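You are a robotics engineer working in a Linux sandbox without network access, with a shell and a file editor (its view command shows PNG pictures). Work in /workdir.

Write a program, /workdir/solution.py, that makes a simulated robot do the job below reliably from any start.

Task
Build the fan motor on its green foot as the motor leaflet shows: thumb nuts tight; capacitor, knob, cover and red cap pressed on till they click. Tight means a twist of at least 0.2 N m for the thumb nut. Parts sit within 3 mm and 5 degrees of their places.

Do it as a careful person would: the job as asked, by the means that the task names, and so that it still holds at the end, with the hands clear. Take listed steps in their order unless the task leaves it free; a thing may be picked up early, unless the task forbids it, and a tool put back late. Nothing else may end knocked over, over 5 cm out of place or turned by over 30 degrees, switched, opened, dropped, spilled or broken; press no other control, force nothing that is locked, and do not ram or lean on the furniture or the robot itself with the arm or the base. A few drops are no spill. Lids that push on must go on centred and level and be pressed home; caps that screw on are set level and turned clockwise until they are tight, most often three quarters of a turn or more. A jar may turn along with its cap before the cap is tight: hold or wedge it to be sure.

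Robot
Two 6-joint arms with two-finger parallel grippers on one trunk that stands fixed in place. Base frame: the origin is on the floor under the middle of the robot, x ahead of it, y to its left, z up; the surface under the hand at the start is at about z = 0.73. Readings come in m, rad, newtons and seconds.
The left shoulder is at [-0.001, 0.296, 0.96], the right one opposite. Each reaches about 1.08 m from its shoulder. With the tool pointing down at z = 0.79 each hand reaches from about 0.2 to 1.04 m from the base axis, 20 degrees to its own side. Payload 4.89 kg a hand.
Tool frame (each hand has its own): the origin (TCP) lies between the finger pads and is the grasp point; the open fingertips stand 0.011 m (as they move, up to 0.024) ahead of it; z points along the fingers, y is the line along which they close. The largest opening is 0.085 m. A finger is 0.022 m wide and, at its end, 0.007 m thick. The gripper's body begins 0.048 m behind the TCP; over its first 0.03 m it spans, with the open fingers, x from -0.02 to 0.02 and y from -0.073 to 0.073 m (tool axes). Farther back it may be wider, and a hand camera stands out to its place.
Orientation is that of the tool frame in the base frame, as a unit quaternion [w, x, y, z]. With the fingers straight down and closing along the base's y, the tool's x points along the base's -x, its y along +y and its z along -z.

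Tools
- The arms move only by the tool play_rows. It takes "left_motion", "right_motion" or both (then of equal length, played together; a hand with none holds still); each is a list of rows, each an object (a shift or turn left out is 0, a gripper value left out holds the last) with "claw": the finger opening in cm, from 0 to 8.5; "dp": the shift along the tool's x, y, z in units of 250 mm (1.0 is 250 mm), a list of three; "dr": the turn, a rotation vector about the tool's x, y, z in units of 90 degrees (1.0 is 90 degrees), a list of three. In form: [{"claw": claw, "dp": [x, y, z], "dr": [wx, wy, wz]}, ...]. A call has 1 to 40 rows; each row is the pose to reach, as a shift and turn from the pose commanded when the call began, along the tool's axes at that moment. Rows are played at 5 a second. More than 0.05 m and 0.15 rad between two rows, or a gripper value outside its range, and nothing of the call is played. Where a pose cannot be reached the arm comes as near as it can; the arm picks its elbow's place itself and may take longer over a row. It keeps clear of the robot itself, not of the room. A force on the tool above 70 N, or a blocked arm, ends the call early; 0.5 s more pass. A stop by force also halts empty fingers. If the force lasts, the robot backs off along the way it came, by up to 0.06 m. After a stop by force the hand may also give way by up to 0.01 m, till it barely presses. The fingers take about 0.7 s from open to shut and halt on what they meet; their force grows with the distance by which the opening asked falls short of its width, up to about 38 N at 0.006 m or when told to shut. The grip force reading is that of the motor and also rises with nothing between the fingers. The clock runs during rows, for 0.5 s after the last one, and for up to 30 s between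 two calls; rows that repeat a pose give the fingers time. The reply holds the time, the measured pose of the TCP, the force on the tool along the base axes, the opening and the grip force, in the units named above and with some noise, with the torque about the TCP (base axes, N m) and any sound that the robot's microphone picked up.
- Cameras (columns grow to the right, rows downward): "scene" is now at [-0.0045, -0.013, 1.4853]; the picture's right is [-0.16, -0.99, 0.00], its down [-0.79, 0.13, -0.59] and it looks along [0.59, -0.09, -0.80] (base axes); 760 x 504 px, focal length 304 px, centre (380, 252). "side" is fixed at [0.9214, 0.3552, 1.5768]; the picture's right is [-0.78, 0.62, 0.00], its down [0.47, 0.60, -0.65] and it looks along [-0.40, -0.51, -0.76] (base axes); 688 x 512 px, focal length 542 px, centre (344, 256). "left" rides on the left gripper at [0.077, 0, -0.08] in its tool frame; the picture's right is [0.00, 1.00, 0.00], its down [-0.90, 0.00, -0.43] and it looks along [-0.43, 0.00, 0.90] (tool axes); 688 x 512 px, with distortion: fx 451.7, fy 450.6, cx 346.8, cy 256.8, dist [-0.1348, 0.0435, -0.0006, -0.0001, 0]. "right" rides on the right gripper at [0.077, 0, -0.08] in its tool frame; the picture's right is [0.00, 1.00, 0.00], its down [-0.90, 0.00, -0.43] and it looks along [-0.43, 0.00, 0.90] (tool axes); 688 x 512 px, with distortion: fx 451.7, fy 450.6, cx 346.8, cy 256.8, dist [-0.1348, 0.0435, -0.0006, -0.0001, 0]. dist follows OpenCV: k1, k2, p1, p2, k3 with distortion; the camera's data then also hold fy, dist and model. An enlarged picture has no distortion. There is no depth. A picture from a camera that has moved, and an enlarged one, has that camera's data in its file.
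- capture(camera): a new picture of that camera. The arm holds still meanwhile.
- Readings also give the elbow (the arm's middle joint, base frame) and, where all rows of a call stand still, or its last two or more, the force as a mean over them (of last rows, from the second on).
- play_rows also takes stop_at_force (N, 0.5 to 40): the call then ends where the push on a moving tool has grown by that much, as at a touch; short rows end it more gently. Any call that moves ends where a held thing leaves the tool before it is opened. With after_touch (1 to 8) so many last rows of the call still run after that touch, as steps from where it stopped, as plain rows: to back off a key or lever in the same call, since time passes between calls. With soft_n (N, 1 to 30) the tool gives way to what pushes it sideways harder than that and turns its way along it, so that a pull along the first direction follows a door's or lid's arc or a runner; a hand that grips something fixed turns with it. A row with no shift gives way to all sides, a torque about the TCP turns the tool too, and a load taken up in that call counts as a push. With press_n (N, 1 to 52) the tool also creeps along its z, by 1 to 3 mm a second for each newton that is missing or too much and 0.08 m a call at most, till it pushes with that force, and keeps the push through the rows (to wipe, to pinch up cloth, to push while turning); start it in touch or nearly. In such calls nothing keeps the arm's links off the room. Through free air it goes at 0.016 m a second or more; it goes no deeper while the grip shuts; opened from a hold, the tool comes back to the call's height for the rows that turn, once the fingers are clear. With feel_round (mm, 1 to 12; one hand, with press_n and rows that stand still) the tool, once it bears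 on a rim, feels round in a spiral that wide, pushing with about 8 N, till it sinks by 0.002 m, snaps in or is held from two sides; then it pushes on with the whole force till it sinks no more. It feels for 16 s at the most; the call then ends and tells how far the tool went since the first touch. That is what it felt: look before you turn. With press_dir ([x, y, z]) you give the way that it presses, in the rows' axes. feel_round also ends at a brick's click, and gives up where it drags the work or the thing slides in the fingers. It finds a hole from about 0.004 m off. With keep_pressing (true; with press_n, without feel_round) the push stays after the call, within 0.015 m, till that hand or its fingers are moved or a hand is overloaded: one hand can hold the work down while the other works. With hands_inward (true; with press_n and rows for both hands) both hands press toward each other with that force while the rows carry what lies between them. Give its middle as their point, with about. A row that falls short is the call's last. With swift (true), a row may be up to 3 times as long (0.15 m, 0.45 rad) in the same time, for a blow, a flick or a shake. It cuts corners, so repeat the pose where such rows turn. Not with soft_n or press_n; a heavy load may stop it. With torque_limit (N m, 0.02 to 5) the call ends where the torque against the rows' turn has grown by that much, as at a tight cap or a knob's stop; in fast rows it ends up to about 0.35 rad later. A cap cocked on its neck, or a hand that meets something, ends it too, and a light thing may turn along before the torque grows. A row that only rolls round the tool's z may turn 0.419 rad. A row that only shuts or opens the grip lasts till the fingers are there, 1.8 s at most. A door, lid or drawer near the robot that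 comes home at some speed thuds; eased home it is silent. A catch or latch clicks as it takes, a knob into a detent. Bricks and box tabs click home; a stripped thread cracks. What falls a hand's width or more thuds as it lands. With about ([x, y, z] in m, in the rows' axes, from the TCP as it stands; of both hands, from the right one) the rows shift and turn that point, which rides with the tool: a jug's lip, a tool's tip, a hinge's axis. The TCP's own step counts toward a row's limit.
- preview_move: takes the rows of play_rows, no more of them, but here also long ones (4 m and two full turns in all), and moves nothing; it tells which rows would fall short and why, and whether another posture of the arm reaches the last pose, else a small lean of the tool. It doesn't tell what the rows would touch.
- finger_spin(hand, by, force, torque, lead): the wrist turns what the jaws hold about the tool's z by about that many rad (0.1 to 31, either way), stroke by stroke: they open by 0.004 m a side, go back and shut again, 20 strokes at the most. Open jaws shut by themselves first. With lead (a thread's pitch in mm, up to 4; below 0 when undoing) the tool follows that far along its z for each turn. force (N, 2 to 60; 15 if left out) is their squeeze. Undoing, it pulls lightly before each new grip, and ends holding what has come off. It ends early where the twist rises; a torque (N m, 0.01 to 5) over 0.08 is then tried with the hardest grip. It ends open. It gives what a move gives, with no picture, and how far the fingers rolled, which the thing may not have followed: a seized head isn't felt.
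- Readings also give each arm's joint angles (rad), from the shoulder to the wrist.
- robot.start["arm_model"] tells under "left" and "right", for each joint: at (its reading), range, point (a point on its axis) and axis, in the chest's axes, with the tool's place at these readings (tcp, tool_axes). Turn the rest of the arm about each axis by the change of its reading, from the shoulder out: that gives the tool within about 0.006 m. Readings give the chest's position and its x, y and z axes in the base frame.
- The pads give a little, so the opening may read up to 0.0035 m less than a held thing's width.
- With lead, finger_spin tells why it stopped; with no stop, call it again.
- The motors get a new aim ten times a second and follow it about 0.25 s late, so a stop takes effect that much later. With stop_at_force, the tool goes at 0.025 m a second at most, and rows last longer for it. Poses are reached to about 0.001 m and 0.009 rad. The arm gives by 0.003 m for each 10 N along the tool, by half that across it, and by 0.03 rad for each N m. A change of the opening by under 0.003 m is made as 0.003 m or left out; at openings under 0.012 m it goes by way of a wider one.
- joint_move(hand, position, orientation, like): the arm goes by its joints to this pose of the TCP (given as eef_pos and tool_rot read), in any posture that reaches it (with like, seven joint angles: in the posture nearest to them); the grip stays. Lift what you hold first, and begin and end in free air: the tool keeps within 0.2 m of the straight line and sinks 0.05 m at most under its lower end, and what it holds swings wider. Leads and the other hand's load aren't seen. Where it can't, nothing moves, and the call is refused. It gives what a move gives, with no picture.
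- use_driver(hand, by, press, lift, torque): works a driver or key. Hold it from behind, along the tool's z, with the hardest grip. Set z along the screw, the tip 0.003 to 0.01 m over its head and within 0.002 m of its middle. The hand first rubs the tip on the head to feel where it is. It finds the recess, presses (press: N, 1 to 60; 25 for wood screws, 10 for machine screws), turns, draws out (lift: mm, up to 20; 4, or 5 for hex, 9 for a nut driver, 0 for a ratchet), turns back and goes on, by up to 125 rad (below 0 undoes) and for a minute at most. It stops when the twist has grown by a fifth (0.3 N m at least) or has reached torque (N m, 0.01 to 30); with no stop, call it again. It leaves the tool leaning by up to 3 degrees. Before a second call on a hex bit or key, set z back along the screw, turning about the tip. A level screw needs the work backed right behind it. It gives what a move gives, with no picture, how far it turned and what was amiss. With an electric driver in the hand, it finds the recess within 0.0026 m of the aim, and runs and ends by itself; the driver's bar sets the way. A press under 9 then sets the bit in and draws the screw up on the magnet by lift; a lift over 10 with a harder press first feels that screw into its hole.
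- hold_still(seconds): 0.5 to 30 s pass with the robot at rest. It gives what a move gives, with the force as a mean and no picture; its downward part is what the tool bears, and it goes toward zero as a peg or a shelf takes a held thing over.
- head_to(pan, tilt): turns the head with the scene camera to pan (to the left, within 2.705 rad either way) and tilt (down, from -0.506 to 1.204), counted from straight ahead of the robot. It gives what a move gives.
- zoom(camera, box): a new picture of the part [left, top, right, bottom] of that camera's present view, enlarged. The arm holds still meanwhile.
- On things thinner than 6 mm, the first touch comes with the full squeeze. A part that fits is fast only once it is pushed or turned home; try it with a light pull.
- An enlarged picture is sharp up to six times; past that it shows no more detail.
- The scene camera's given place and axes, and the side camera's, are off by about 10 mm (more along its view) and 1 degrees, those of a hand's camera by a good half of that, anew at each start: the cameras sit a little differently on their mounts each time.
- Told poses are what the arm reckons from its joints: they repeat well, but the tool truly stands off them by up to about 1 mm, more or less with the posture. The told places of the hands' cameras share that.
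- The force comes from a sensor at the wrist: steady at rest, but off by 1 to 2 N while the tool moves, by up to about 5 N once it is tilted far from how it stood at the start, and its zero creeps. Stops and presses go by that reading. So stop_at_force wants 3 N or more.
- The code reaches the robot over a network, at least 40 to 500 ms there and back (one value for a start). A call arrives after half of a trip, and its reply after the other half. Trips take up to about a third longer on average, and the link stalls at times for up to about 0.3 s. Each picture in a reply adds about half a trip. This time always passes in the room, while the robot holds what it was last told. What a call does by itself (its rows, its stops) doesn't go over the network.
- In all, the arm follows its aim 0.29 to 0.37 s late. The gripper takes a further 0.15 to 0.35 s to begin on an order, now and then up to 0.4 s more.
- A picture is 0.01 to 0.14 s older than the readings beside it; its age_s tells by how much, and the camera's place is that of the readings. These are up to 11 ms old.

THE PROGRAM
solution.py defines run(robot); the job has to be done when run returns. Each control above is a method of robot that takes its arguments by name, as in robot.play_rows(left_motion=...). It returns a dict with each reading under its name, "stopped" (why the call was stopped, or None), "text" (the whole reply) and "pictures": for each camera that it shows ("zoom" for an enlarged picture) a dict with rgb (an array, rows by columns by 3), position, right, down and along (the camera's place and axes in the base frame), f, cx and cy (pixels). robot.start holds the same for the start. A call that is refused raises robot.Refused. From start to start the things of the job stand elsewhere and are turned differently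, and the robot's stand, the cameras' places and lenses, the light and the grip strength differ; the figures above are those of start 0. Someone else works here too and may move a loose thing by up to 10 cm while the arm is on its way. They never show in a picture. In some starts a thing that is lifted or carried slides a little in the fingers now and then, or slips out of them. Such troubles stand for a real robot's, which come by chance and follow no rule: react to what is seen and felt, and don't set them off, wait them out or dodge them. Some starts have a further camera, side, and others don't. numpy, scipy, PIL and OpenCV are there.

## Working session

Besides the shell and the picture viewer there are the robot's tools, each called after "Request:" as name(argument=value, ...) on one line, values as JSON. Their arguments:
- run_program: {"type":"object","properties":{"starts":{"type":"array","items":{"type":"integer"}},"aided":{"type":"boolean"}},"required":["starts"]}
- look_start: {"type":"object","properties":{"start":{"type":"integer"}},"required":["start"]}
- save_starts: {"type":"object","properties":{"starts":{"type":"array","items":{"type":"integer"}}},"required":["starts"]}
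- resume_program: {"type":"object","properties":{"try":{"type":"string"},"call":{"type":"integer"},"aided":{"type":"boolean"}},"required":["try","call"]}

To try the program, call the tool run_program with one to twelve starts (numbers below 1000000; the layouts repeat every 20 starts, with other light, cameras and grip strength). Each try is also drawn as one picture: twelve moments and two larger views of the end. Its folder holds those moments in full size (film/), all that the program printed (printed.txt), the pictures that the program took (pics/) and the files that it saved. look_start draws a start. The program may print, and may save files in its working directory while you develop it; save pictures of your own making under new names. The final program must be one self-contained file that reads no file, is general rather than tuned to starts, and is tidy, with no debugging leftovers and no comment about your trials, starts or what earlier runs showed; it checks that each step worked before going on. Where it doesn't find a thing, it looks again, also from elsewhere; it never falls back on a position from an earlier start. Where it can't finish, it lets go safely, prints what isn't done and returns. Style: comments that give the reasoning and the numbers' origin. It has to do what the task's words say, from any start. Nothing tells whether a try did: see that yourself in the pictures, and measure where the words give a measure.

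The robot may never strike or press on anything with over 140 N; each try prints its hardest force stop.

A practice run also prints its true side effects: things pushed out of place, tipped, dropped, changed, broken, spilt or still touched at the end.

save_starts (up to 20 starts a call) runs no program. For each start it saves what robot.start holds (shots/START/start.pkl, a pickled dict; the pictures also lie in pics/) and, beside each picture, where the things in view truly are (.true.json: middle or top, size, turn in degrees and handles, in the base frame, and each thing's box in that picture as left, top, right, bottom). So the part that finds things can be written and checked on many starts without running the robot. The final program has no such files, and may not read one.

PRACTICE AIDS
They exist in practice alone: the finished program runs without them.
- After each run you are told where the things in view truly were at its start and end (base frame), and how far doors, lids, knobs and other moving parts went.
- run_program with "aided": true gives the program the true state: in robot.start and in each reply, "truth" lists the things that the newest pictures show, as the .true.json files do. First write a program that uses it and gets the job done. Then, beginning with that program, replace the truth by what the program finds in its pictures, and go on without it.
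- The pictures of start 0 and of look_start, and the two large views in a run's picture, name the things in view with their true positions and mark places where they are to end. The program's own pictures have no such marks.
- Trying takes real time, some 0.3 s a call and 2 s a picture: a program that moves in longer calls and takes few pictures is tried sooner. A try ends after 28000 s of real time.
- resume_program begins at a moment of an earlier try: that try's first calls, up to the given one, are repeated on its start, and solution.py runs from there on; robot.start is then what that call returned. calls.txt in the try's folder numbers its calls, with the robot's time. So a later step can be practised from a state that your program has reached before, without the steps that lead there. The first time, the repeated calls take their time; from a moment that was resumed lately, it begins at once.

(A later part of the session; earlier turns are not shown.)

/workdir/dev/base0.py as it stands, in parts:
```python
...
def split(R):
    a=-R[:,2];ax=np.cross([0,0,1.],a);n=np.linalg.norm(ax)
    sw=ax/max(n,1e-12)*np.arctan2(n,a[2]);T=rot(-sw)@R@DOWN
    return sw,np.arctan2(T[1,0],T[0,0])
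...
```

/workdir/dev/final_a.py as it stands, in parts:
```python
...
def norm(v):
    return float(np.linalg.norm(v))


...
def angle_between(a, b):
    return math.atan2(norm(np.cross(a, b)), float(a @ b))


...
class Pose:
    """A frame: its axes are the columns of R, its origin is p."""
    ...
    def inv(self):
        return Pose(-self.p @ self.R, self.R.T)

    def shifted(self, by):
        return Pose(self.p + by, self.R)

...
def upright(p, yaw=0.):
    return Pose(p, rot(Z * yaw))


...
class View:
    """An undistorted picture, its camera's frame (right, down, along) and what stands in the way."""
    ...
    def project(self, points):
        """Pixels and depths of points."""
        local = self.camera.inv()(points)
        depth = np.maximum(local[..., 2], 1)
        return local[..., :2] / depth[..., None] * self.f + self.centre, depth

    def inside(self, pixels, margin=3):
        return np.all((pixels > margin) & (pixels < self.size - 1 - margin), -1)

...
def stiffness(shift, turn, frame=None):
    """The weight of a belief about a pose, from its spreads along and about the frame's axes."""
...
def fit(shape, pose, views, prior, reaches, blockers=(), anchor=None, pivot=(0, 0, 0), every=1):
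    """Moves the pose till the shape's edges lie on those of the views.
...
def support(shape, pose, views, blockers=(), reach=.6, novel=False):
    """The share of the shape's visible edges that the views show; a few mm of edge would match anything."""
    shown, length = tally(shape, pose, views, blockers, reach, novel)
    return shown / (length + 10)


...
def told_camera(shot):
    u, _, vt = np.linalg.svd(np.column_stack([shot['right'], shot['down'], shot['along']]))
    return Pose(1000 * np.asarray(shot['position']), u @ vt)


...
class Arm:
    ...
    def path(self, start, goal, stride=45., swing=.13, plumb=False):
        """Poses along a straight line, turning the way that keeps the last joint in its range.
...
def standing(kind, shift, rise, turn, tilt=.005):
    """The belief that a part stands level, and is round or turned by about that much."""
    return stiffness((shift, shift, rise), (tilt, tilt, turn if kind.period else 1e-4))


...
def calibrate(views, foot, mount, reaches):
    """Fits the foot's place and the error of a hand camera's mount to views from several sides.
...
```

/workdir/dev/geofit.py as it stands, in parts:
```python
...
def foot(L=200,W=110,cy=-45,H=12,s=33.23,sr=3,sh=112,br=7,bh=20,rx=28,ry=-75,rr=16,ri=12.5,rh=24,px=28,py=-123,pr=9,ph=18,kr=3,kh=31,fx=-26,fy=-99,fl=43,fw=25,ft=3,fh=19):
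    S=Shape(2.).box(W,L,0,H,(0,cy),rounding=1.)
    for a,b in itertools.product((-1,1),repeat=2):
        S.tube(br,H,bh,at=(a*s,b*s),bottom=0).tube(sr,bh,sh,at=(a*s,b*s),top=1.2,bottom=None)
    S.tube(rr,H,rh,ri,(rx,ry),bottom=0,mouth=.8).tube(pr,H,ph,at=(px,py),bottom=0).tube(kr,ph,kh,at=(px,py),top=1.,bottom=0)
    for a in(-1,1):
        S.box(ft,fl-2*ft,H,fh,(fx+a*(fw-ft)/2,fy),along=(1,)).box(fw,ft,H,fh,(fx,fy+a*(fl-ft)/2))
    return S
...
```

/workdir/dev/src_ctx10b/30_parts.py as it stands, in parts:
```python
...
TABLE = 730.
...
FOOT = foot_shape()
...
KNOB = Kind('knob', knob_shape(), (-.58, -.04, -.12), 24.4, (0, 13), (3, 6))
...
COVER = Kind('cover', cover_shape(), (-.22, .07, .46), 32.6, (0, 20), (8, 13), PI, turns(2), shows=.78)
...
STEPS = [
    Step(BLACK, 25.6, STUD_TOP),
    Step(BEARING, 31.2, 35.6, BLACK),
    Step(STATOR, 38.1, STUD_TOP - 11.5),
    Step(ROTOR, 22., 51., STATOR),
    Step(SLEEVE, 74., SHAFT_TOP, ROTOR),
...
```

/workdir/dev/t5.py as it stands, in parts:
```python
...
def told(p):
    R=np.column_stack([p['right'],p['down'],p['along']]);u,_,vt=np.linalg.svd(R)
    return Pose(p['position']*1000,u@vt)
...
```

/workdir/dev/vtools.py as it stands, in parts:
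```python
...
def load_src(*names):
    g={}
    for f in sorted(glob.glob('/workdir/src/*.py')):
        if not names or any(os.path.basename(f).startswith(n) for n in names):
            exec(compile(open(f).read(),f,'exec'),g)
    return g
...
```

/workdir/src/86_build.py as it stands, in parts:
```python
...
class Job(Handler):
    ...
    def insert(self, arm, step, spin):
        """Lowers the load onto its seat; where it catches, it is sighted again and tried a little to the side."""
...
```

View /workdir/pics/end32.png

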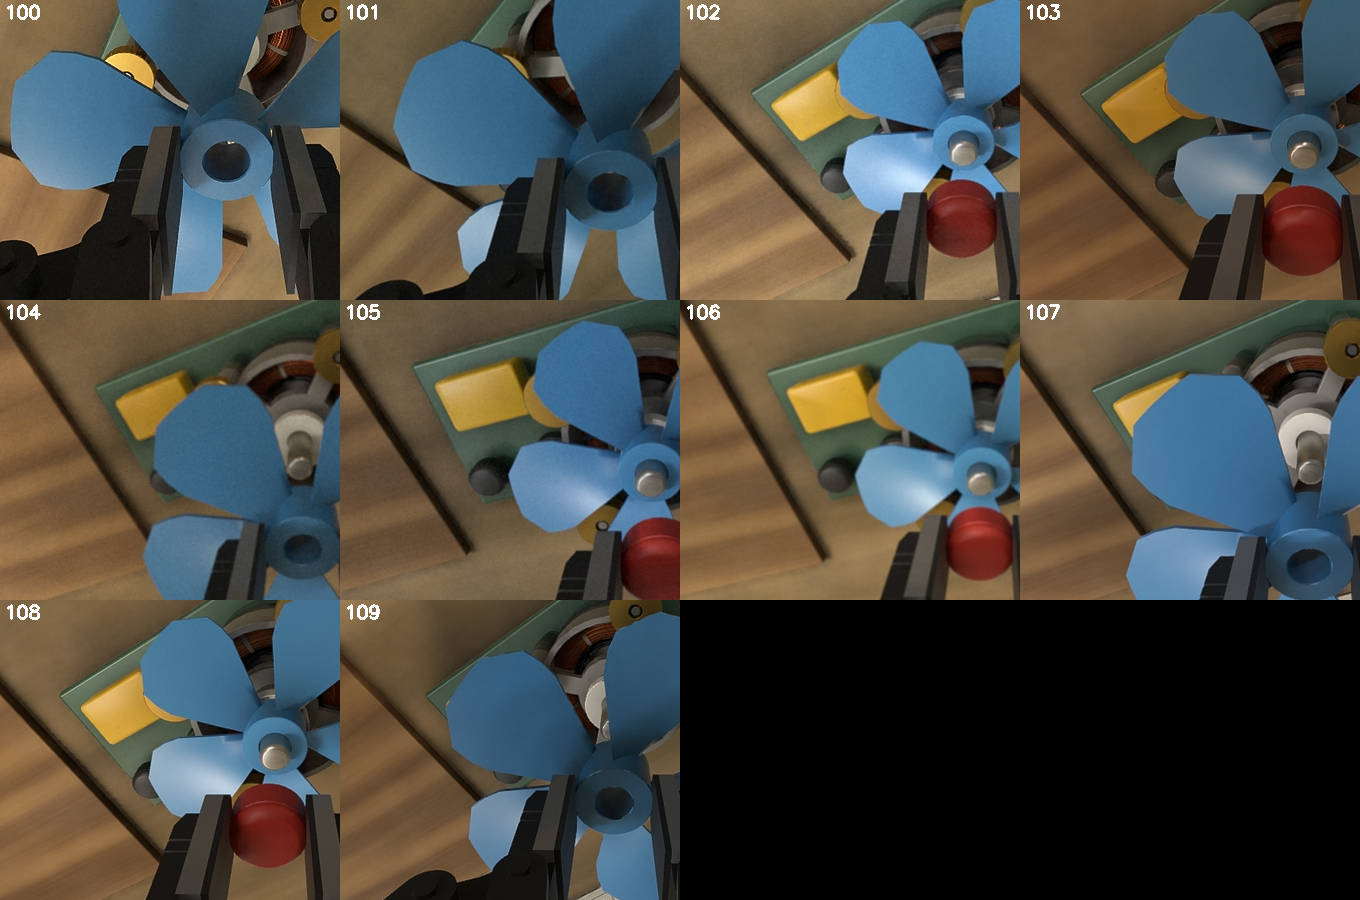

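```bash
cd /workdir && grep -n "^SPINDLE\|^RING\|^FRAME\|SPINDLE *=\|SPINDLE," src/30_parts.py | head -3; cat > dev/t52.py <<'E'
# last close pictures of knob and cover in the tries of a run, fitted together with the foot:  t52.py RUN START:x:y ...
import sys;sys.path.insert(0,'dev')
from vtools import *
import glob,json
G=load_src();globals().update(G)
np.set_printoptions(precision=1,suppress=True)
run=int(sys.argv[1]);tiles=[]
for a in sys.argv[2:]:
    s,x,y=map(int,a.split(':'));foot=upright((x,y,TABLE));out=[]
    files=sorted(glob.glob(f'runs/{run:03d}_start{s}/pics/*.json'),key=lambda f:-int(f.split('/')[-1].split('_')[0]))
    for kind in (KNOB,COVER):
        st=next(t for t in STEPS if t.kind is kind);seat=foot@st.seat;mid=seat(kind.middle)
        for f in files:
            c=json.load(open(f));cam=told_camera(c);im=cv2.imread(f[:-4]+'png');h,w=im.shape[:2];l=cam.inv()(mid)
            uv=l[:2]/l[2]*c['f']+[c['cx'],c['cy']]
            if l[2]>0 and c['f']>700 and norm((uv-[w/2,h/2])/c['f']*l[2])<14 and abs(h/c['f']*l[2]/2-kind.radius-20)<6: break
        else: print(s,kind.name,'no picture');tiles.append(np.zeros((192,258,3),np.uint8));continue
        t=cv2.resize(im,(258,192),interpolation=cv2.INTER_AREA);cv2.putText(t,f'{s} {kind.name}',(4,16),0,.5,(255,255,255),1);tiles.append(t)
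        v=View(im[:,:,::-1].copy(),cam,c['f'],(c['cx']-.5,c['cy']-.5));v.blockers=[]
        best=max((fit(FOOT,foot.shifted(cam.R@d),[v],stiffness((8,8,8),(.01,.01,.02)),(8,6,4,3,2,1.5,1,.7,.5),[(kind.shape,seat.shifted(cam.R@d))]) for d in [0*X,5*X,-5*X,5*Y,-5*Y]),key=lambda p:support(FOOT,p,[v]))
        seat=best@st.seat;seen=fit(kind.shape,seat,[v],standing(kind,2.,2.,.05,.05),(3,2,1.5,1,.7,.5),[(FOOT,best)],pivot=kind.middle)
        out.append(f'{kind.name} off {seat.inv()(seen(kind.middle))-kind.middle} tilt {math.degrees(angle_between(seen.axis,seat.axis)):.1f} fit {support(FOOT,best,[v]):.2f}/{support(kind.shape,seen,[v]):.2f}')
    print(s,' | '.join(out))
tiles+=[0*tiles[0]]*(-len(tiles)%6)
cv2.imwrite(f'pics/end{run}b.png',np.vstack([np.hstack(tiles[i:i+6]) for i in range(0,len(tiles),6)]))
E
python dev/t52.py 32 100:560:-60 101:410:90 102:611:40 103:561:-10 104:560:-60 105:560:90 106:560:90 107:510:-10 108:410:90 109:610:-10 2>&1 | tail -14
```

```text
9:RING, SPINDLE, FRAME = (28, -74.2), (28.1, -122.4), (-26.25, -98.3)
19:    shape.tube(9, PLATE, 21, at=SPINDLE, bottom=0).tube(2.9, 21, 33.7, at=SPINDLE, top=1., bottom=0)
206:    Step(KNOB, 21., 33.7, at=SPINDLE, finish='click'),
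100 knob off [-0.7 -1.3  2.1] tilt 1.0 fit 0.36/0.64 | cover off [-0.6 -0.   0.8] tilt 0.9 fit 0.34/0.92
101 knob off [ 0.3  1.7 -0.8] tilt 1.6 fit 0.29/0.58 | cover off [-1.8  0.4  3.6] tilt 1.8 fit 0.30/0.90
102 knob off [ 0.3  1.8 -0.9] tilt 1.7 fit 0.39/0.69 | cover off [-0.9  0.8 -7.4] tilt 2.2 fit 0.33/0.56
103 knob off [-0.8 -0.8  1.9] tilt 2.0 fit 0.33/0.60 | cover off [-0.8  0.9  4. ] tilt 0.4 fit 0.33/0.91
104 knob off [-0.8 -0.7  2.2] tilt 1.3 fit 0.38/0.68 | cover off [-2.7  0.4  6.2] tilt 1.8 fit 0.30/0.88
105 knob off [ 0.5  1.7 -1.2] tilt 1.9 fit 0.36/0.62 | cover off [-2.3 -0.3  3.8] tilt 2.2 fit 0.26/0.91
106 knob off [ 1.1 -0.5 -2.2] tilt 2.0 fit 0.57/0.65 | cover off [-1.4 -0.5  1.4] tilt 1.5 fit 0.32/0.92
107 knob off [ 1.7 -0.6 -2.7] tilt 2.3 fit 0.57/0.69 | cover off [-1.9 -0.1  2.9] tilt 2.2 fit 0.29/0.92
108 knob off [ 0.3  1.7 -1.1] tilt 2.2 fit 0.39/0.67 | cover off [-3.2 -0.6  4.7] tilt 2.5 fit 0.29/0.90
109 knob off [ 0.5  1.5 -1.3] tilt 2.0 fit 0.40/0.66 | cover off [-0.5  0.6 -6.7] tilt 2.6 fit 0.33/0.54
```

View /workdir/pics/end32b.png

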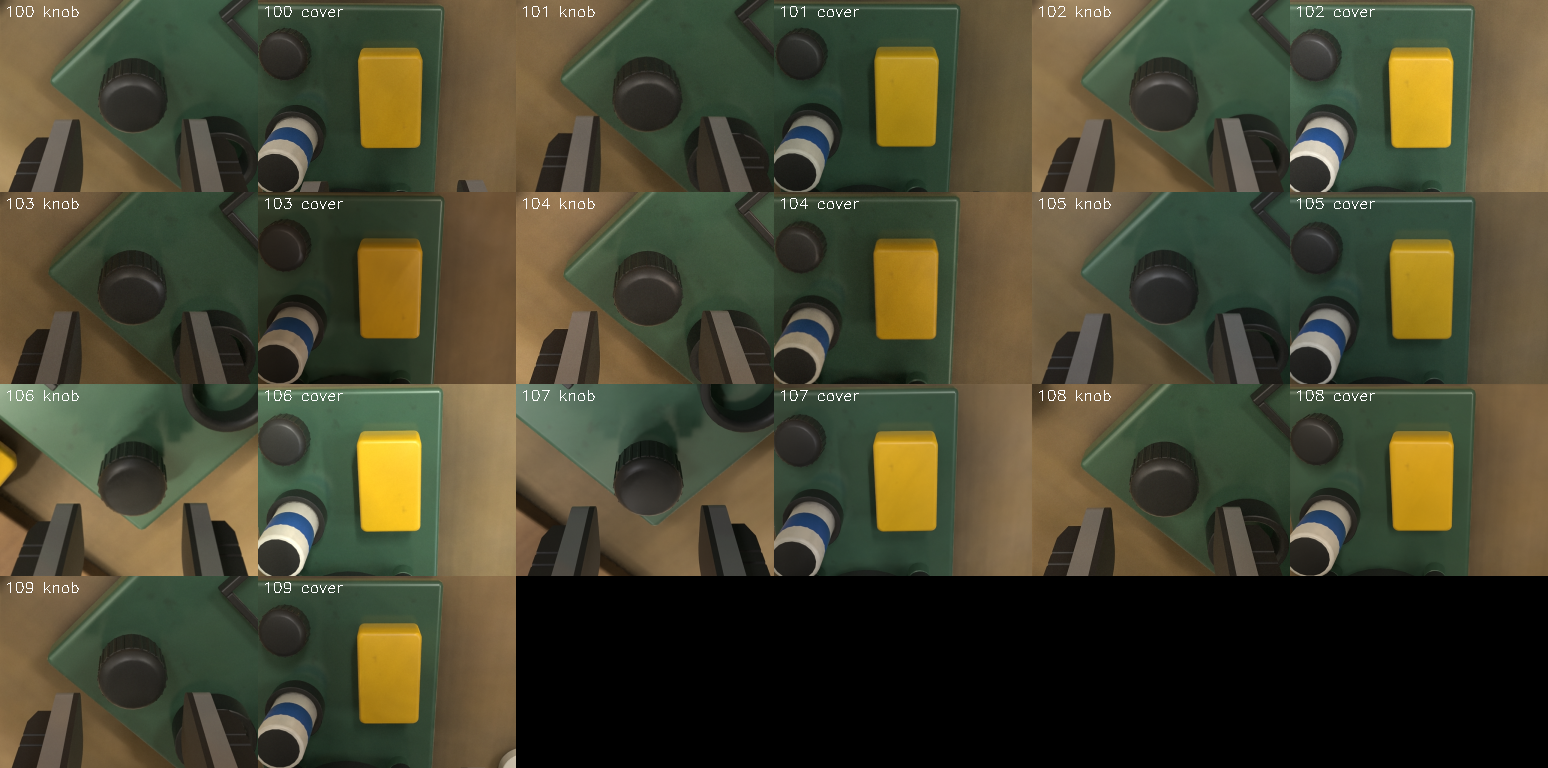

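```bash
cd /workdir && cat > dev/t52.py <<'E'
# knob and cover against their seats, with the cameras calibrated on the try's first pictures:  t52.py RUN START:x:y ...
import sys;sys.path.insert(0,'dev')
from vtools import *
import glob,json
G=load_src();globals().update(G)
np.set_printoptions(precision=1,suppress=True)
run=int(sys.argv[1]);tiles=[]
def view(f):
    c=json.load(open(f));v=View(cv2.imread(f[:-4]+'png')[:,:,::-1].copy(),told_camera(c),c['f'],(c['cx']-.5,c['cy']-.5));v.told=v.camera;v.opening=0;v.blockers=[];return v
for a in sys.argv[2:]:
    s,x,y=map(int,a.split(':'));foot=upright((x,y,TABLE));out=[]
    files=sorted(glob.glob(f'runs/{run:03d}_start{s}/pics/*zoom.json'),key=lambda f:int(f.split('/')[-1].split('_')[0]))
    cals=[]
    for part in (files[6:16],files[16:29]):
        vs=[v for v in map(view,part) if v.inside(v.project(foot.p+[0,-45,16])[0],60)]
        def one(g):
            fm=calibrate(vs,foot,Pose(g),(14,12,10,8,6,5,4,3,3,2,2,1.5,1,.7,.5,.5));return support(FOOT,fm[0],vs),fm
        r=one(0*X)
        for g in (Z*8,-Z*8,X*8,-X*8):
            if r[0]<.48: r=max(r,one(g),key=first)
        cals.append(r[1])
    for kind in (KNOB,COVER):
        st=next(t for t in STEPS if t.kind is kind);mid=(foot@st.seat)(kind.middle)
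        for f in files[::-1]:
            c=json.load(open(f));l=told_camera(c).inv()(mid);uv=l[:2]/l[2]*c['f']+[c['cx'],c['cy']];w,h=688,512
            if l[2]>0 and c['f']>700 and norm((uv-[w/2,h/2])/c['f']*l[2])<14 and abs(h/c['f']*l[2]/2-kind.radius-20)<6: break
        v=view(f);res=[]
        t=cv2.resize(cv2.imread(f[:-4]+'png'),(258,192),interpolation=cv2.INTER_AREA);cv2.putText(t,f'{s} {kind.name}',(4,16),0,.5,(255,255,255),1);tiles.append(t)
        for ft,mount in cals:
            v.camera=v.told@mount;seat=ft@st.seat
            q=support(FOOT,ft,[v],[(kind.shape,seat)],reach=1.2)
            seen=fit(kind.shape,seat,[v],standing(kind,2.,2.,.05,.05),(3,2,1.5,1,.7,.5),[(FOOT,ft)],pivot=kind.middle)
            res.append((q+support(kind.shape,seat,[v],reach=1.2),f'{kind.name} off {seat.inv()(seen(kind.middle))-kind.middle} tilt {math.degrees(angle_between(seen.axis,seat.axis)):.1f} fit {support(kind.shape,seen,[v]):.2f}'))
        out.append(max(res)[1])
    print(s,' | '.join(out),flush=True)
tiles+=[0*tiles[0]]*(-len(tiles)%6)
cv2.imwrite(f'pics/end{run}b.png',np.vstack([np.hstack(tiles[i:i+6]) for i in range(0,len(tiles),6)]))
E
timeout 560 python dev/t52.py 32 100:560:-60 101:410:90 102:611:40 103:561:-10 104:560:-60 105:560:90 106:560:90 107:510:-10 108:410:90 109:610:-10 2>&1 | tail -14
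```

```text
Traceback (most recent call last):
  File "/workdir/dev/t52.py", line 18, in <module>
    r=one(0*X)
  File "/workdir/dev/t52.py", line 17, in one
    fm=calibrate(vs,foot,Pose(g),(14,12,10,8,6,5,4,3,3,2,2,1.5,1,.7,.5,.5));return support(FOOT,fm[0],vs),fm
  File "/workdir/src/60_bench.py", line 189, in calibrate
    targets = [(FOOT, foot, shifts[i])] + [(PADS, view.tool, 0)] * (reach <= 2 and view.opening > 84)
                                                  ^^^^^^^^^
AttributeError: 'View' object has no attribute 'tool'
```

```bash
cd /workdir && sed -i 's/v.opening=0;/v.opening=0;v.tool=None;/' dev/t52.py && timeout 560 python dev/t52.py 32 100:560:-60 101:410:90 102:611:40 103:561:-10 104:560:-60 105:560:90 106:560:90 107:510:-10 108:410:90 109:610:-10 2>&1 | tail -14
```

```text
100 knob off [0.2 1.7 0.7] tilt 1.9 fit 0.65 | cover off [1.1 0.2 0.1] tilt 0.3 fit 0.92
101 knob off [0.1 2.1 0.8] tilt 2.0 fit 0.59 | cover off [1.1 0.1 0.4] tilt 0.3 fit 0.91
102 knob off [-0.1  1.3 -0.1] tilt 2.0 fit 0.69 | cover off [0.8 0.2 0.8] tilt 1.2 fit 0.91
103 knob off [0.1 0.8 0.5] tilt 2.1 fit 0.61 | cover off [ 0.5 -0.   0.9] tilt 0.6 fit 0.92
104 knob off [0.1 0.8 0.5] tilt 2.0 fit 0.68 | cover off [ 0.9 -0.3  1. ] tilt 1.2 fit 0.89
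105 knob off [0.3 1.6 0.2] tilt 2.1 fit 0.62 | cover off [0.9 0.4 0.3] tilt 1.3 fit 0.91
106 knob off [ 0.4 -0.3  0.9] tilt 2.2 fit 0.66 | cover off [ 0.4  0.1 -0.2] tilt 1.2 fit 0.92
107 knob off [ 0.1 -0.1  0.7] tilt 2.3 fit 0.69 | cover off [0.6 0.5 0.4] tilt 1.4 fit 0.92
108 knob off [0.4 1.4 0.5] tilt 2.0 fit 0.67 | cover off [1.4 0.3 0.5] tilt 0.3 fit 0.91
109 knob off [0.2 1.5 0.1] tilt 1.9 fit 0.67 | cover off [ 1.  -0.1 -0.1] tilt 0.8 fit 0.91
```

Request:
run_program(starts=[110,111,112,113,114,115,116,117,118,119])

```text
start 110: the program ran to its end; ended at 1346 s after 905 calls; force stops 0; side effects: none; picture: runs/033_start110/film.png
truly, at the start (base frame, m): black end shield middle [0.476, 0.187, 0.742], turned 33.0 degrees; ball bearing middle [0.734, 0.032, 0.735], turned -80.0 degrees; wound stator middle [0.453, 0.311, 0.751], turned -75.0 degrees; rotor middle [0.614, 0.197, 0.792], turned 104.0 degrees; shaft sleeve middle [0.79, -0.369, 0.735], turned 152.0 degrees; ball bearing middle [0.631, -0.314, 0.741], turned 175.0 degrees; silver end shield middle [0.587, 0.324, 0.751], turned -93.0 degrees; dust collar middle [0.492, 0.073, 0.734], turned -96.0 degrees; fan wheel middle [0.737, 0.324, 0.74], turned -87.0 degrees; terminal block middle [0.588, -0.391, 0.738], turned 54.0 degrees; thumb nut middle [0.41, -0.266, 0.737], turned -80.0 degrees; thumb nut middle [0.577, -0.222, 0.747], turned -159.0 degrees; thumb nut middle [0.694, -0.226, 0.747], turned 8.0 degrees; thumb nut middle [0.753, 0.123, 0.737], turned -134.0 degrees; shaft cap middle [0.443, -0.098, 0.736], turned 32.0 degrees; capacitor middle [0.454, -0.029, 0.742], turned -175.0 degrees
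truly, at the end (base frame, m): black end shield middle [0.611, 0.091, 0.768], turned 0.0 degrees; ball bearing middle [0.61, 0.091, 0.766], turned -90.0 degrees; wound stator middle [0.611, 0.091, 0.789], turned -90.0 degrees; rotor middle [0.61, 0.091, 0.814], turned 103.0 degrees; ball bearing middle [0.61, 0.092, 0.819], turned -66.0 degrees; silver end shield middle [0.61, 0.091, 0.819], turned -90.0 degrees; dust collar middle [0.611, 0.091, 0.844], turned -82.0 degrees; fan wheel middle [0.611, 0.088, 0.858], turned -90.0 degrees; terminal block middle [0.585, -0.008, 0.754], turned -90.0 degrees; thumb nut middle [0.643, 0.057, 0.837], turned -69.0 degrees; thumb nut middle [0.577, 0.057, 0.837], turned -140.0 degrees; thumb nut middle [0.577, 0.123, 0.837], turned -28.0 degrees; thumb nut middle [0.643, 0.123, 0.837], turned 174.0 degrees; shaft cap middle [0.61, 0.091, 0.875], turned 61.0 degrees; capacitor middle [0.638, 0.016, 0.772], turned 135.0 degrees; terminal cover middle [0.584, -0.008, 0.757], turned 90.0 degrees
Setback: the bearing was not as it had been seen.
The fan motor is built.

start 111: the program ran to its end; ended at 1352 s after 876 calls; force stops 0; side effects: none; picture: runs/033_start111/film.png
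truly, at the start (base frame, m): black end shield middle [0.392, 0.017, 0.742], turned -95.0 degrees; ball bearing middle [0.698, -0.046, 0.735], turned 95.0 degrees; wound stator middle [0.404, 0.157, 0.751], turned 164.0 degrees; rotor middle [0.777, 0.05, 0.751], turned 108.0 degrees; shaft sleeve middle [0.353, -0.309, 0.735], turned -68.0 degrees; ball bearing middle [0.383, -0.064, 0.735], turned -90.0 degrees; silver end shield middle [0.591, 0.161, 0.751], turned 3.0 degrees; dust collar middle [0.403, -0.266, 0.734], turned -23.0 degrees; fan wheel middle [0.722, 0.166, 0.74], turned 179.0 degrees; terminal block middle [0.499, -0.447, 0.748], turned -73.0 degrees; thumb nut middle [0.641, -0.27, 0.747], turned -101.0 degrees; thumb nut middle [0.66, -0.381, 0.747], turned -68.0 degrees; thumb nut middle [0.657, -0.165, 0.737], turned -95.0 degrees; thumb nut middle [0.608, -0.496, 0.737], turned -120.0 degrees; shaft cap middle [0.717, -0.145, 0.736], turned -29.0 degrees; capacitor middle [0.676, -0.476, 0.742], turned 67.0 degrees
truly, at the end (base frame, m): black end shield middle [0.561, -0.06, 0.768], turned -90.0 degrees; ball bearing middle [0.561, -0.06, 0.766], turned 95.0 degrees; wound stator middle [0.561, -0.06, 0.789], turned 90.0 degrees; rotor middle [0.561, -0.06, 0.814], turned 9.0 degrees; shaft sleeve middle [0.561, -0.061, 0.809], turned -39.0 degrees; ball bearing middle [0.56, -0.061, 0.819], turned -76.0 degrees; silver end shield middle [0.56, -0.06, 0.819], turned 0.0 degrees; dust collar middle [0.561, -0.06, 0.844], turned -38.0 degrees; fan wheel middle [0.559, -0.058, 0.858], turned 126.0 degrees; terminal block middle [0.534, -0.157, 0.754], turned 90.0 degrees; thumb nut middle [0.527, -0.093, 0.837], turned -83.0 degrees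; thumb nut middle [0.527, -0.027, 0.837], turned -91.0 degrees; thumb nut middle [0.593, -0.027, 0.837], turned -140.0 degrees; thumb nut middle [0.593, -0.093, 0.837], turned -98.0 degrees; shaft cap middle [0.561, -0.06, 0.875], turned -14.0 degrees; capacitor middle [0.588, -0.134, 0.772], turned 151.0 degrees
Setback: the fingers met something on their way to the rotor.
The fan motor is built.

start 112: the program ran to its end; ended at 1277 s after 851 calls; force stops 0; side effects: none; picture: runs/033_start112/film.png
truly, at the start (base frame, m): black end shield middle [0.378, 0.036, 0.742], turned -98.0 degrees; ball bearing middle [0.324, -0.119, 0.735], turned -81.0 degrees; wound stator middle [0.325, 0.169, 0.751], turned 1.0 degrees; rotor middle [0.51, 0.089, 0.751], turned -98.0 degrees; shaft sleeve middle [0.463, -0.27, 0.745], turned 104.0 degrees; ball bearing middle [0.399, -0.38, 0.745], turned 17.0 degrees; silver end shield middle [0.487, 0.147, 0.751], turned 177.0 degrees; dust collar middle [0.322, -0.386, 0.734], turned 64.0 degrees; fan wheel middle [0.663, 0.186, 0.74], turned 71.0 degrees; terminal block middle [0.402, -0.125, 0.738], turned 60.0 degrees; thumb nut middle [0.543, -0.316, 0.747], turned -107.0 degrees; thumb nut middle [0.669, -0.324, 0.737], turned -57.0 degrees; thumb nut middle [0.402, -0.211, 0.737], turned -73.0 degrees; thumb nut middle [0.33, -0.302, 0.737], turned -161.0 degrees; shaft cap middle [0.586, -0.434, 0.746], turned -170.0 degrees; capacitor middle [0.546, -0.467, 0.749], turned 8.0 degrees
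truly, at the end (base frame, m): black end shield middle [0.509, -0.061, 0.768], turned 180.0 degrees; ball bearing middle [0.51, -0.06, 0.766], turned -50.0 degrees; wound stator middle [0.51, -0.06, 0.789], turned -90.0 degrees; rotor middle [0.51, -0.061, 0.814], turned 34.0 degrees; shaft sleeve middle [0.51, -0.061, 0.809], turned 133.0 degrees; ball bearing middle [0.51, -0.061, 0.819], turned 46.0 degrees; silver end shield middle [0.51, -0.06, 0.819], turned -180.0 degrees; dust collar middle [0.51, -0.061, 0.844], turned 95.0 degrees; fan wheel middle [0.512, -0.058, 0.858], turned 55.0 degrees; terminal block middle [0.484, -0.158, 0.754], turned 90.0 degrees; thumb nut middle [0.477, -0.093, 0.837], turned -91.0 degrees; thumb nut middle [0.543, -0.093, 0.837], turned -97.0 degrees; thumb nut middle [0.543, -0.027, 0.837], turned -57.0 degrees; thumb nut middle [0.477, -0.027, 0.837], turned -172.0 degrees; shaft cap middle [0.51, -0.061, 0.875], turned -125.0 degrees; capacitor middle [0.538, -0.134, 0.772], turned -170.0 degrees
The fan motor is built.

start 113: the program ran to its end; ended at 1136 s after 794 calls; force stops 0; side effects: none; picture: runs/033_start113/film.png
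truly, at the start (base frame, m): black end shield middle [0.498, 0.218, 0.742], turned 64.0 degrees; ball bearing middle [0.672, -0.207, 0.745], turned 65.0 degrees; wound stator middle [0.612, 0.235, 0.751], turned -91.0 degrees; rotor middle [0.869, 0.18, 0.767], turned 147.0 degrees; shaft sleeve middle [0.585, -0.208, 0.745], turned -168.0 degrees; ball bearing middle [0.918, -0.244, 0.735], turned 155.0 degrees; silver end shield middle [0.793, 0.03, 0.751], turned 104.0 degrees; dust collar middle [0.492, 0.06, 0.734], turned 10.0 degrees; fan wheel middle [0.755, 0.294, 0.74], turned -94.0 degrees; terminal block middle [0.476, -0.07, 0.738], turned -131.0 degrees; thumb nut middle [0.688, -0.283, 0.747], turned 16.0 degrees; thumb nut middle [0.779, -0.273, 0.747], turned -117.0 degrees; thumb nut middle [0.739, -0.168, 0.747], turned 144.0 degrees; thumb nut middle [0.549, 0.007, 0.737], turned -170.0 degrees; shaft cap middle [0.792, -0.06, 0.736], turned -50.0 degrees; capacitor middle [0.723, -0.338, 0.742], turned -120.0 degrees
truly, at the end (base frame, m): black end shield middle [0.661, 0.09, 0.768], turned 90.0 degrees; ball bearing middle [0.661, 0.09, 0.766], turned 80.0 degrees; wound stator middle [0.661, 0.09, 0.789], turned -90.0 degrees; rotor middle [0.661, 0.09, 0.814], turned 172.0 degrees; shaft sleeve middle [0.661, 0.09, 0.809], turned -139.0 degrees; ball bearing middle [0.66, 0.09, 0.819], turned -176.0 degrees; silver end shield middle [0.66, 0.09, 0.819], turned 90.0 degrees; dust collar middle [0.661, 0.09, 0.844], turned 10.0 degrees; fan wheel middle [0.661, 0.086, 0.858], turned -90.0 degrees; terminal block middle [0.634, -0.007, 0.754], turned -90.0 degrees; thumb nut middle [0.627, 0.123, 0.837], turned -13.0 degrees; thumb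 nut middle [0.693, 0.057, 0.837], turned -159.0 degrees; thumb nut middle [0.627, 0.057, 0.837], turned 144.0 degrees; thumb nut middle [0.693, 0.123, 0.837], turned 165.0 degrees; shaft cap middle [0.661, 0.09, 0.875], turned -35.0 degrees; capacitor middle [0.688, 0.016, 0.772], turned 134.0 degrees
The fan motor is built.

start 114: the program ran to its end; ended at 1251 s after 801 calls; force stops 0; side effects: none; picture: runs/033_start114/film.png
truly, at the start (base frame, m): black end shield middle [0.364, 0.129, 0.742], turned -129.0 degrees; ball bearing middle [0.443, -0.052, 0.745], turned -78.0 degrees; wound stator middle [0.366, 0.382, 0.751], turned 92.0 degrees; rotor middle [0.326, 0.256, 0.792], turned 170.0 degrees; shaft sleeve middle [0.38, -0.284, 0.735], turned 96.0 degrees; ball bearing middle [0.747, -0.264, 0.735], turned -27.0 degrees; silver end shield middle [0.496, 0.339, 0.751], turned -40.0 degrees; dust collar middle [0.377, -0.218, 0.744], turned 60.0 degrees; fan wheel middle [0.744, 0.381, 0.74], turned -14.0 degrees; terminal block middle [0.592, -0.267, 0.738], turned 173.0 degrees; thumb nut middle [0.335, -0.116, 0.737], turned 39.0 degrees; thumb nut middle [0.517, -0.296, 0.737], turned -28.0 degrees; thumb nut middle [0.31, -0.175, 0.737], turned 177.0 degrees; thumb nut middle [0.656, 0.076, 0.737], turned -55.0 degrees; shaft cap middle [0.335, -0.054, 0.736], turned 167.0 degrees; capacitor middle [0.389, -0.009, 0.743], turned 39.0 degrees
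truly, at the end (base frame, m): black end shield middle [0.51, 0.14, 0.768], turned 180.0 degrees; ball bearing middle [0.51, 0.139, 0.766], turned -108.0 degrees; wound stator middle [0.51, 0.14, 0.789], turned 0.0 degrees; rotor middle [0.51, 0.139, 0.814], turned 155.0 degrees; shaft sleeve middle [0.509, 0.139, 0.809], turned 139.0 degrees; ball bearing middle [0.509, 0.139, 0.819], turned 18.0 degrees; silver end shield middle [0.51, 0.14, 0.819], turned -90.0 degrees; dust collar middle [0.51, 0.139, 0.844], turned 105.0 degrees; fan wheel middle [0.51, 0.136, 0.858], turned -90.0 degrees; terminal block middle [0.484, 0.043, 0.754], turned -90.0 degrees; thumb nut middle [0.477, 0.107, 0.837], turned 63.0 degrees; thumb nut middle [0.543, 0.107, 0.837], turned -39.0 degrees; thumb nut middle [0.477, 0.173, 0.837], turned 180.0 degrees; thumb nut middle [0.543, 0.173, 0.837], turned -101.0 degrees; shaft cap middle [0.51, 0.139, 0.875], turned -164.0 degrees; capacitor middle [0.538, 0.066, 0.772], turned 117.0 degrees
The fan motor is built.

start 115: the program ran to its end; ended at 1162 s after 786 calls; force stops 0; side effects: none; picture: runs/033_start115/film.png
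truly, at the start (base frame, m): black end shield middle [0.378, 0.119, 0.742], turned 90.0 degrees; ball bearing middle [0.314, -0.004, 0.735], turned -124.0 degrees; wound stator middle [0.357, 0.247, 0.751], turned -102.0 degrees; rotor middle [0.653, 0.101, 0.792], turned -68.0 degrees; shaft sleeve middle [0.328, -0.332, 0.735], turned -147.0 degrees; ball bearing middle [0.661, -0.014, 0.735], turned 153.0 degrees; silver end shield middle [0.466, 0.253, 0.751], turned -95.0 degrees; dust collar middle [0.602, 0.011, 0.734], turned -128.0 degrees; fan wheel middle [0.61, 0.262, 0.74], turned -90.0 degrees; terminal block middle [0.311, -0.133, 0.738], turned -81.0 degrees; thumb nut middle [0.667, -0.192, 0.737], turned 43.0 degrees; thumb nut middle [0.37, -0.001, 0.737], turned -99.0 degrees; thumb nut middle [0.573, -0.352, 0.747], turned 9.0 degrees; thumb nut middle [0.335, -0.2, 0.737], turned 16.0 degrees; shaft cap middle [0.503, -0.301, 0.746], turned 16.0 degrees; capacitor middle [0.664, -0.144, 0.742], turned -174.0 degrees
truly, at the end (base frame, m): black end shield middle [0.51, 0.04, 0.768], turned 0.0 degrees; ball bearing middle [0.51, 0.041, 0.819], turned -109.0 degrees; wound stator middle [0.51, 0.041, 0.789], turned -180.0 degrees; rotor middle [0.509, 0.041, 0.814], turned -68.0 degrees; shaft sleeve middle [0.509, 0.041, 0.809], turned -147.0 degrees; ball bearing middle [0.51, 0.041, 0.766], turned 138.0 degrees; silver end shield middle [0.51, 0.041, 0.819], turned -90.0 degrees; dust collar middle [0.509, 0.041, 0.844], turned 127.0 degrees; fan wheel middle [0.506, 0.04, 0.858], turned -162.0 degrees; terminal block middle [0.484, -0.057, 0.754], turned 90.0 degrees; thumb nut middle [0.477, 0.007, 0.837], turned -25.0 degrees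; thumb nut middle [0.543, 0.073, 0.837], turned -113.0 degrees; thumb nut middle [0.543, 0.007, 0.837], turned -26.0 degrees; thumb nut middle [0.477, 0.073, 0.837], turned 7.0 degrees; shaft cap middle [0.509, 0.041, 0.875], turned 47.0 degrees; capacitor middle [0.538, -0.034, 0.772], turned 135.0 degrees
The fan motor is built.

start 116: the program ran to its end; ended at 1337 s after 780 calls; force stops 0; side effects: none; picture: runs/033_start116/film.png
truly, at the start (base frame, m): black end shield middle [0.353, -0.092, 0.742], turned 25.0 degrees; ball bearing middle [0.719, -0.505, 0.735], turned -123.0 degrees; wound stator middle [0.38, 0.139, 0.751], turned -88.0 degrees; rotor middle [0.471, 0.047, 0.792], turned 150.0 degrees; shaft sleeve middle [0.337, -0.333, 0.735], turned 40.0 degrees; ball bearing middle [0.636, -0.103, 0.735], turned -2.0 degrees; silver end shield middle [0.481, 0.137, 0.751], turned -88.0 degrees; dust collar middle [0.329, -0.285, 0.734], turned -172.0 degrees; fan wheel middle [0.63, 0.174, 0.74], turned 11.0 degrees; terminal block middle [0.583, -0.371, 0.748], turned -77.0 degrees; thumb nut middle [0.59, -0.272, 0.747], turned -55.0 degrees; thumb nut middle [0.395, -0.187, 0.737], turned -126.0 degrees; thumb nut middle [0.618, -0.008, 0.737], turned 95.0 degrees; thumb nut middle [0.492, -0.547, 0.737], turned 176.0 degrees; shaft cap middle [0.665, -0.261, 0.736], turned -65.0 degrees; capacitor middle [0.705, -0.367, 0.742], turned -161.0 degrees
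truly, at the end (base frame, m): black end shield middle [0.511, -0.06, 0.768], turned 90.0 degrees; ball bearing middle [0.51, -0.06, 0.819], turned -79.0 degrees; wound stator middle [0.511, -0.06, 0.789], turned -90.0 degrees; rotor middle [0.51, -0.059, 0.814], turned 150.0 degrees; shaft sleeve middle [0.51, -0.059, 0.809], turned 55.0 degrees; ball bearing middle [0.51, -0.06, 0.766], turned 16.0 degrees; silver end shield middle [0.51, -0.06, 0.819], turned -90.0 degrees; dust collar middle [0.51, -0.059, 0.844], turned -139.0 degrees; fan wheel middle [0.513, -0.061, 0.858], turned -18.0 degrees; terminal block middle [0.484, -0.158, 0.754], turned 90.0 degrees; thumb nut middle [0.477, -0.027, 0.837], turned -91.0 degrees; thumb nut middle [0.477, -0.093, 0.837], turned -91.0 degrees; thumb nut middle [0.543, -0.027, 0.837], turned -8.0 degrees; thumb nut middle [0.543, -0.093, 0.837], turned 167.0 degrees; shaft cap middle [0.51, -0.059, 0.875], turned -35.0 degrees; capacitor middle [0.538, -0.134, 0.772], turned -142.0 degrees
The fan motor is built.

start 117: the program ran to its end; ended at 1469 s after 912 calls; force stops 0; side effects: none; picture: runs/033_start117/film.png
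truly, at the start (base frame, m): black end shield middle [0.423, 0.17, 0.742], turned 63.0 degrees; ball bearing middle [0.446, -0.022, 0.735], turned -10.0 degrees; wound stator middle [0.39, 0.31, 0.751], turned 177.0 degrees; rotor middle [0.592, 0.203, 0.792], turned 31.0 degrees; shaft sleeve middle [0.691, -0.219, 0.735], turned -74.0 degrees; ball bearing middle [0.687, -0.024, 0.735], turned -65.0 degrees; silver end shield middle [0.495, 0.304, 0.751], turned -85.0 degrees; dust collar middle [0.657, 0.058, 0.734], turned -124.0 degrees; fan wheel middle [0.625, 0.322, 0.74], turned -85.0 degrees; terminal block middle [0.4, -0.187, 0.738], turned -123.0 degrees; thumb nut middle [0.461, -0.211, 0.747], turned 90.0 degrees; thumb nut middle [0.395, 0.068, 0.737], turned 109.0 degrees; thumb nut middle [0.761, -0.329, 0.737], turned 131.0 degrees; thumb nut middle [0.555, -0.213, 0.747], turned 141.0 degrees; shaft cap middle [0.511, -0.378, 0.736], turned 33.0 degrees; capacitor middle [0.543, -0.333, 0.742], turned -88.0 degrees
truly, at the end (base frame, m): black end shield middle [0.56, 0.09, 0.768], turned 0.0 degrees; ball bearing middle [0.56, 0.091, 0.766], turned -25.0 degrees; wound stator middle [0.56, 0.091, 0.789], turned 90.0 degrees; rotor middle [0.56, 0.091, 0.814], turned 31.0 degrees; shaft sleeve middle [0.56, 0.091, 0.809], turned -45.0 degrees; ball bearing middle [0.56, 0.091, 0.819], turned -50.0 degrees; silver end shield middle [0.56, 0.09, 0.819], turned -90.0 degrees; dust collar middle [0.56, 0.091, 0.844], turned 132.0 degrees; fan wheel middle [0.56, 0.088, 0.858], turned -91.0 degrees; terminal block middle [0.533, -0.008, 0.754], turned -91.0 degrees; thumb nut middle [0.527, 0.123, 0.837], turned 79.0 degrees; thumb nut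 middle [0.593, 0.123, 0.837], turned 74.0 degrees; thumb nut middle [0.593, 0.057, 0.837], turned 84.0 degrees; thumb nut middle [0.527, 0.057, 0.837], turned 155.0 degrees; shaft cap middle [0.56, 0.091, 0.875], turned 79.0 degrees; capacitor middle [0.587, 0.016, 0.772], turned -122.0 degrees
Setback: the silver end shield was not as it had been seen.
The fan motor is built.

start 118: the program ran to its end; ended at 1750 s after 1019 calls; force stops 0; side effects: none; picture: runs/033_start118/film.png
truly, at the start (base frame, m): black end shield middle [0.367, 0.17, 0.742], turned 109.0 degrees; ball bearing middle [0.67, -0.027, 0.735], turned -87.0 degrees; wound stator middle [0.4, 0.339, 0.751], turned -113.0 degrees; rotor middle [0.587, 0.196, 0.792], turned -21.0 degrees; shaft sleeve middle [0.431, 0.032, 0.735], turned -162.0 degrees; ball bearing middle [0.514, 0.187, 0.735], turned 8.0 degrees; silver end shield middle [0.535, 0.31, 0.751], turned 91.0 degrees; dust collar middle [0.702, 0.074, 0.734], turned 108.0 degrees; fan wheel middle [0.679, 0.362, 0.74], turned -106.0 degrees; terminal block middle [0.508, -0.275, 0.748], turned -66.0 degrees; thumb nut middle [0.576, -0.238, 0.747], turned 143.0 degrees; thumb nut middle [0.417, -0.012, 0.737], turned 73.0 degrees; thumb nut middle [0.708, -0.105, 0.737], turned 143.0 degrees; thumb nut middle [0.373, -0.157, 0.737], turned 111.0 degrees; shaft cap middle [0.38, -0.092, 0.736], turned 48.0 degrees; capacitor middle [0.525, -0.34, 0.742], turned 94.0 degrees
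truly, at the end (base frame, m): black end shield middle [0.56, 0.09, 0.768], turned 90.0 degrees; ball bearing middle [0.56, 0.09, 0.819], turned -72.0 degrees; wound stator middle [0.56, 0.09, 0.789], turned -180.0 degrees; rotor middle [0.56, 0.09, 0.814], turned -35.0 degrees; shaft sleeve middle [0.56, 0.09, 0.809], turned -147.0 degrees; ball bearing middle [0.56, 0.09, 0.766], turned -21.0 degrees; silver end shield middle [0.56, 0.09, 0.819], turned 90.0 degrees; dust collar middle [0.56, 0.09, 0.844], turned 121.0 degrees; fan wheel middle [0.558, 0.093, 0.858], turned 126.0 degrees; terminal block middle [0.534, -0.008, 0.754], turned 90.0 degrees; thumb nut middle [0.593, 0.057, 0.837], turned 166.0 degrees; thumb nut middle [0.593, 0.123, 0.837], turned 47.0 degrees; thumb nut middle [0.527, 0.057, 0.837], turned 115.0 degrees; thumb nut middle [0.527, 0.123, 0.837], turned 106.0 degrees; shaft cap middle [0.56, 0.09, 0.875], turned 79.0 degrees; capacitor middle [0.589, 0.016, 0.772], turned 114.0 degrees
Setback: the capacitor is not in the fingers.
Setback: the cover was not as it had been seen.
Setback: the fan is not in the fingers.
The fan motor is built.

start 119: the program ran to its end; ended at 1648 s after 1145 calls; force stops 0; side effects: none; picture: runs/033_start119/film.png
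truly, at the start (base frame, m): black end shield middle [0.277, -0.165, 0.742], turned 175.0 degrees; ball bearing middle [0.288, -0.448, 0.735], turned 174.0 degrees; wound stator middle [0.341, -0.036, 0.751], turned 78.0 degrees; rotor middle [0.603, -0.012, 0.792], turned 27.0 degrees; shaft sleeve middle [0.565, -0.471, 0.735], turned 149.0 degrees; ball bearing middle [0.631, -0.458, 0.735], turned -33.0 degrees; silver end shield middle [0.431, 0.135, 0.751], turned 179.0 degrees; dust collar middle [0.25, -0.268, 0.734], turned 177.0 degrees; fan wheel middle [0.569, 0.176, 0.74], turned -17.0 degrees; terminal block middle [0.348, -0.252, 0.748], turned 147.0 degrees; thumb nut middle [0.297, -0.333, 0.737], turned 175.0 degrees; thumb nut middle [0.421, -0.526, 0.737], turned 168.0 degrees; thumb nut middle [0.619, -0.094, 0.737], turned -133.0 degrees; thumb nut middle [0.368, -0.44, 0.747], turned 94.0 degrees; shaft cap middle [0.426, -0.429, 0.746], turned 47.0 degrees; capacitor middle [0.389, -0.313, 0.752], turned -41.0 degrees
truly, at the end (base frame, m): black end shield middle [0.46, -0.06, 0.768], turned -90.0 degrees; ball bearing middle [0.46, -0.06, 0.766], turned -110.0 degrees; wound stator middle [0.46, -0.06, 0.789], turned 0.0 degrees; rotor middle [0.46, -0.06, 0.814], turned 26.0 degrees; shaft sleeve middle [0.46, -0.06, 0.809], turned -91.0 degrees; ball bearing middle [0.46, -0.06, 0.819], turned 11.0 degrees; silver end shield middle [0.461, -0.06, 0.819], turned 180.0 degrees; dust collar middle [0.46, -0.06, 0.844], turned -146.0 degrees; fan wheel middle [0.463, -0.061, 0.858], turned -18.0 degrees; terminal block middle [0.434, -0.158, 0.754], turned -90.0 degrees; thumb nut middle [0.427, -0.093, 0.837], turned -33.0 degrees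; thumb nut middle [0.493, -0.093, 0.837], turned 158.0 degrees; thumb nut middle [0.493, -0.027, 0.837], turned -168.0 degrees; thumb nut middle [0.427, -0.027, 0.837], turned 81.0 degrees; shaft cap middle [0.46, -0.06, 0.875], turned 107.0 degrees; capacitor middle [0.488, -0.134, 0.772], turned 139.0 degrees
Setback: the capacitor was not as it had been seen.
The fan motor is built.
```

```bash
cd /workdir && timeout 560 python dev/t52.py 33 110:610:90 111:560:-60 112:510:-60 113:660:90 114:510:140 115:510:40 116:510:-60 117:560:90 118:560:90 119:460:-60 2>&1 | tail -12; cmp solution.py runs/033_start119/solution.py && cmp solution.py runs/032_start100/solution.py && echo same; cat runs/03[23]_start*/printed.txt | sed -E 's/the (black end shield|silver end shield|thumb nut|red cap|terminal block|[a-z]+) (is|was|would)/the X \2/' | sort | uniq -c; grep -l "not in the fingers" runs/03[23]_start*/printed.txt | wc -l; grep -n -i "start [0-9]\|trial\|earlier run\|debug" solution.py; wc -l solution.py
```

```text
110 knob off [0.1 1.2 0.4] tilt 2.1 fit 0.64 | cover off [0.9 0.1 0.8] tilt 1.5 fit 0.92
111 knob off [0.1 0.8 0.4] tilt 2.0 fit 0.58 | cover off [0.4 0.  0.4] tilt 0.4 fit 0.89
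112 knob off [0.4 0.9 0.4] tilt 1.6 fit 0.66 | cover off [ 0.5 -0.3 -0. ] tilt 1.3 fit 0.92
113 knob off [0.5 0.8 0.2] tilt 1.9 fit 0.68 | cover off [ 0.5 -0.3 -0.1] tilt 1.1 fit 0.91
114 knob off [-0.3  1.2  0.2] tilt 2.1 fit 0.64 | cover off [0.5 0.5 0.1] tilt 1.2 fit 0.91
115 knob off [ 0.7 -0.6  0.8] tilt 1.9 fit 0.65 | cover off [ 0.4  0.3 -0.1] tilt 1.2 fit 0.92
116 knob off [ 0.6 -0.5  0.6] tilt 2.0 fit 0.70 | cover off [0.7 0.1 0.5] tilt 0.2 fit 0.91
117 knob off [-1.4  0.5 -0. ] tilt 1.9 fit 0.60 | cover off [0.7 1.2 0. ] tilt 1.2 fit 0.91
118 knob off [0.4 0.5 0.3] tilt 1.9 fit 0.60 | cover off [0.7 0.  0.5] tilt 1.6 fit 0.92
119 knob off [-0.1  0.2  0.9] tilt 2.2 fit 0.67 | cover off [0.4 0.3 0.3] tilt 0.3 fit 0.92
same
     12 Setback: the X is not in the fingers.
     13 Setback: the X was not as it had been seen.
      1 Setback: the X would not go onto its seat.
      1 Setback: the fingers met something on their way to the rotor.
      1 Setback: the left arm has no way to where it is needed.
      1 Setback: the right arm has no way to where it is needed.
     20 The fan motor is built.
6
2550 solution.py
```

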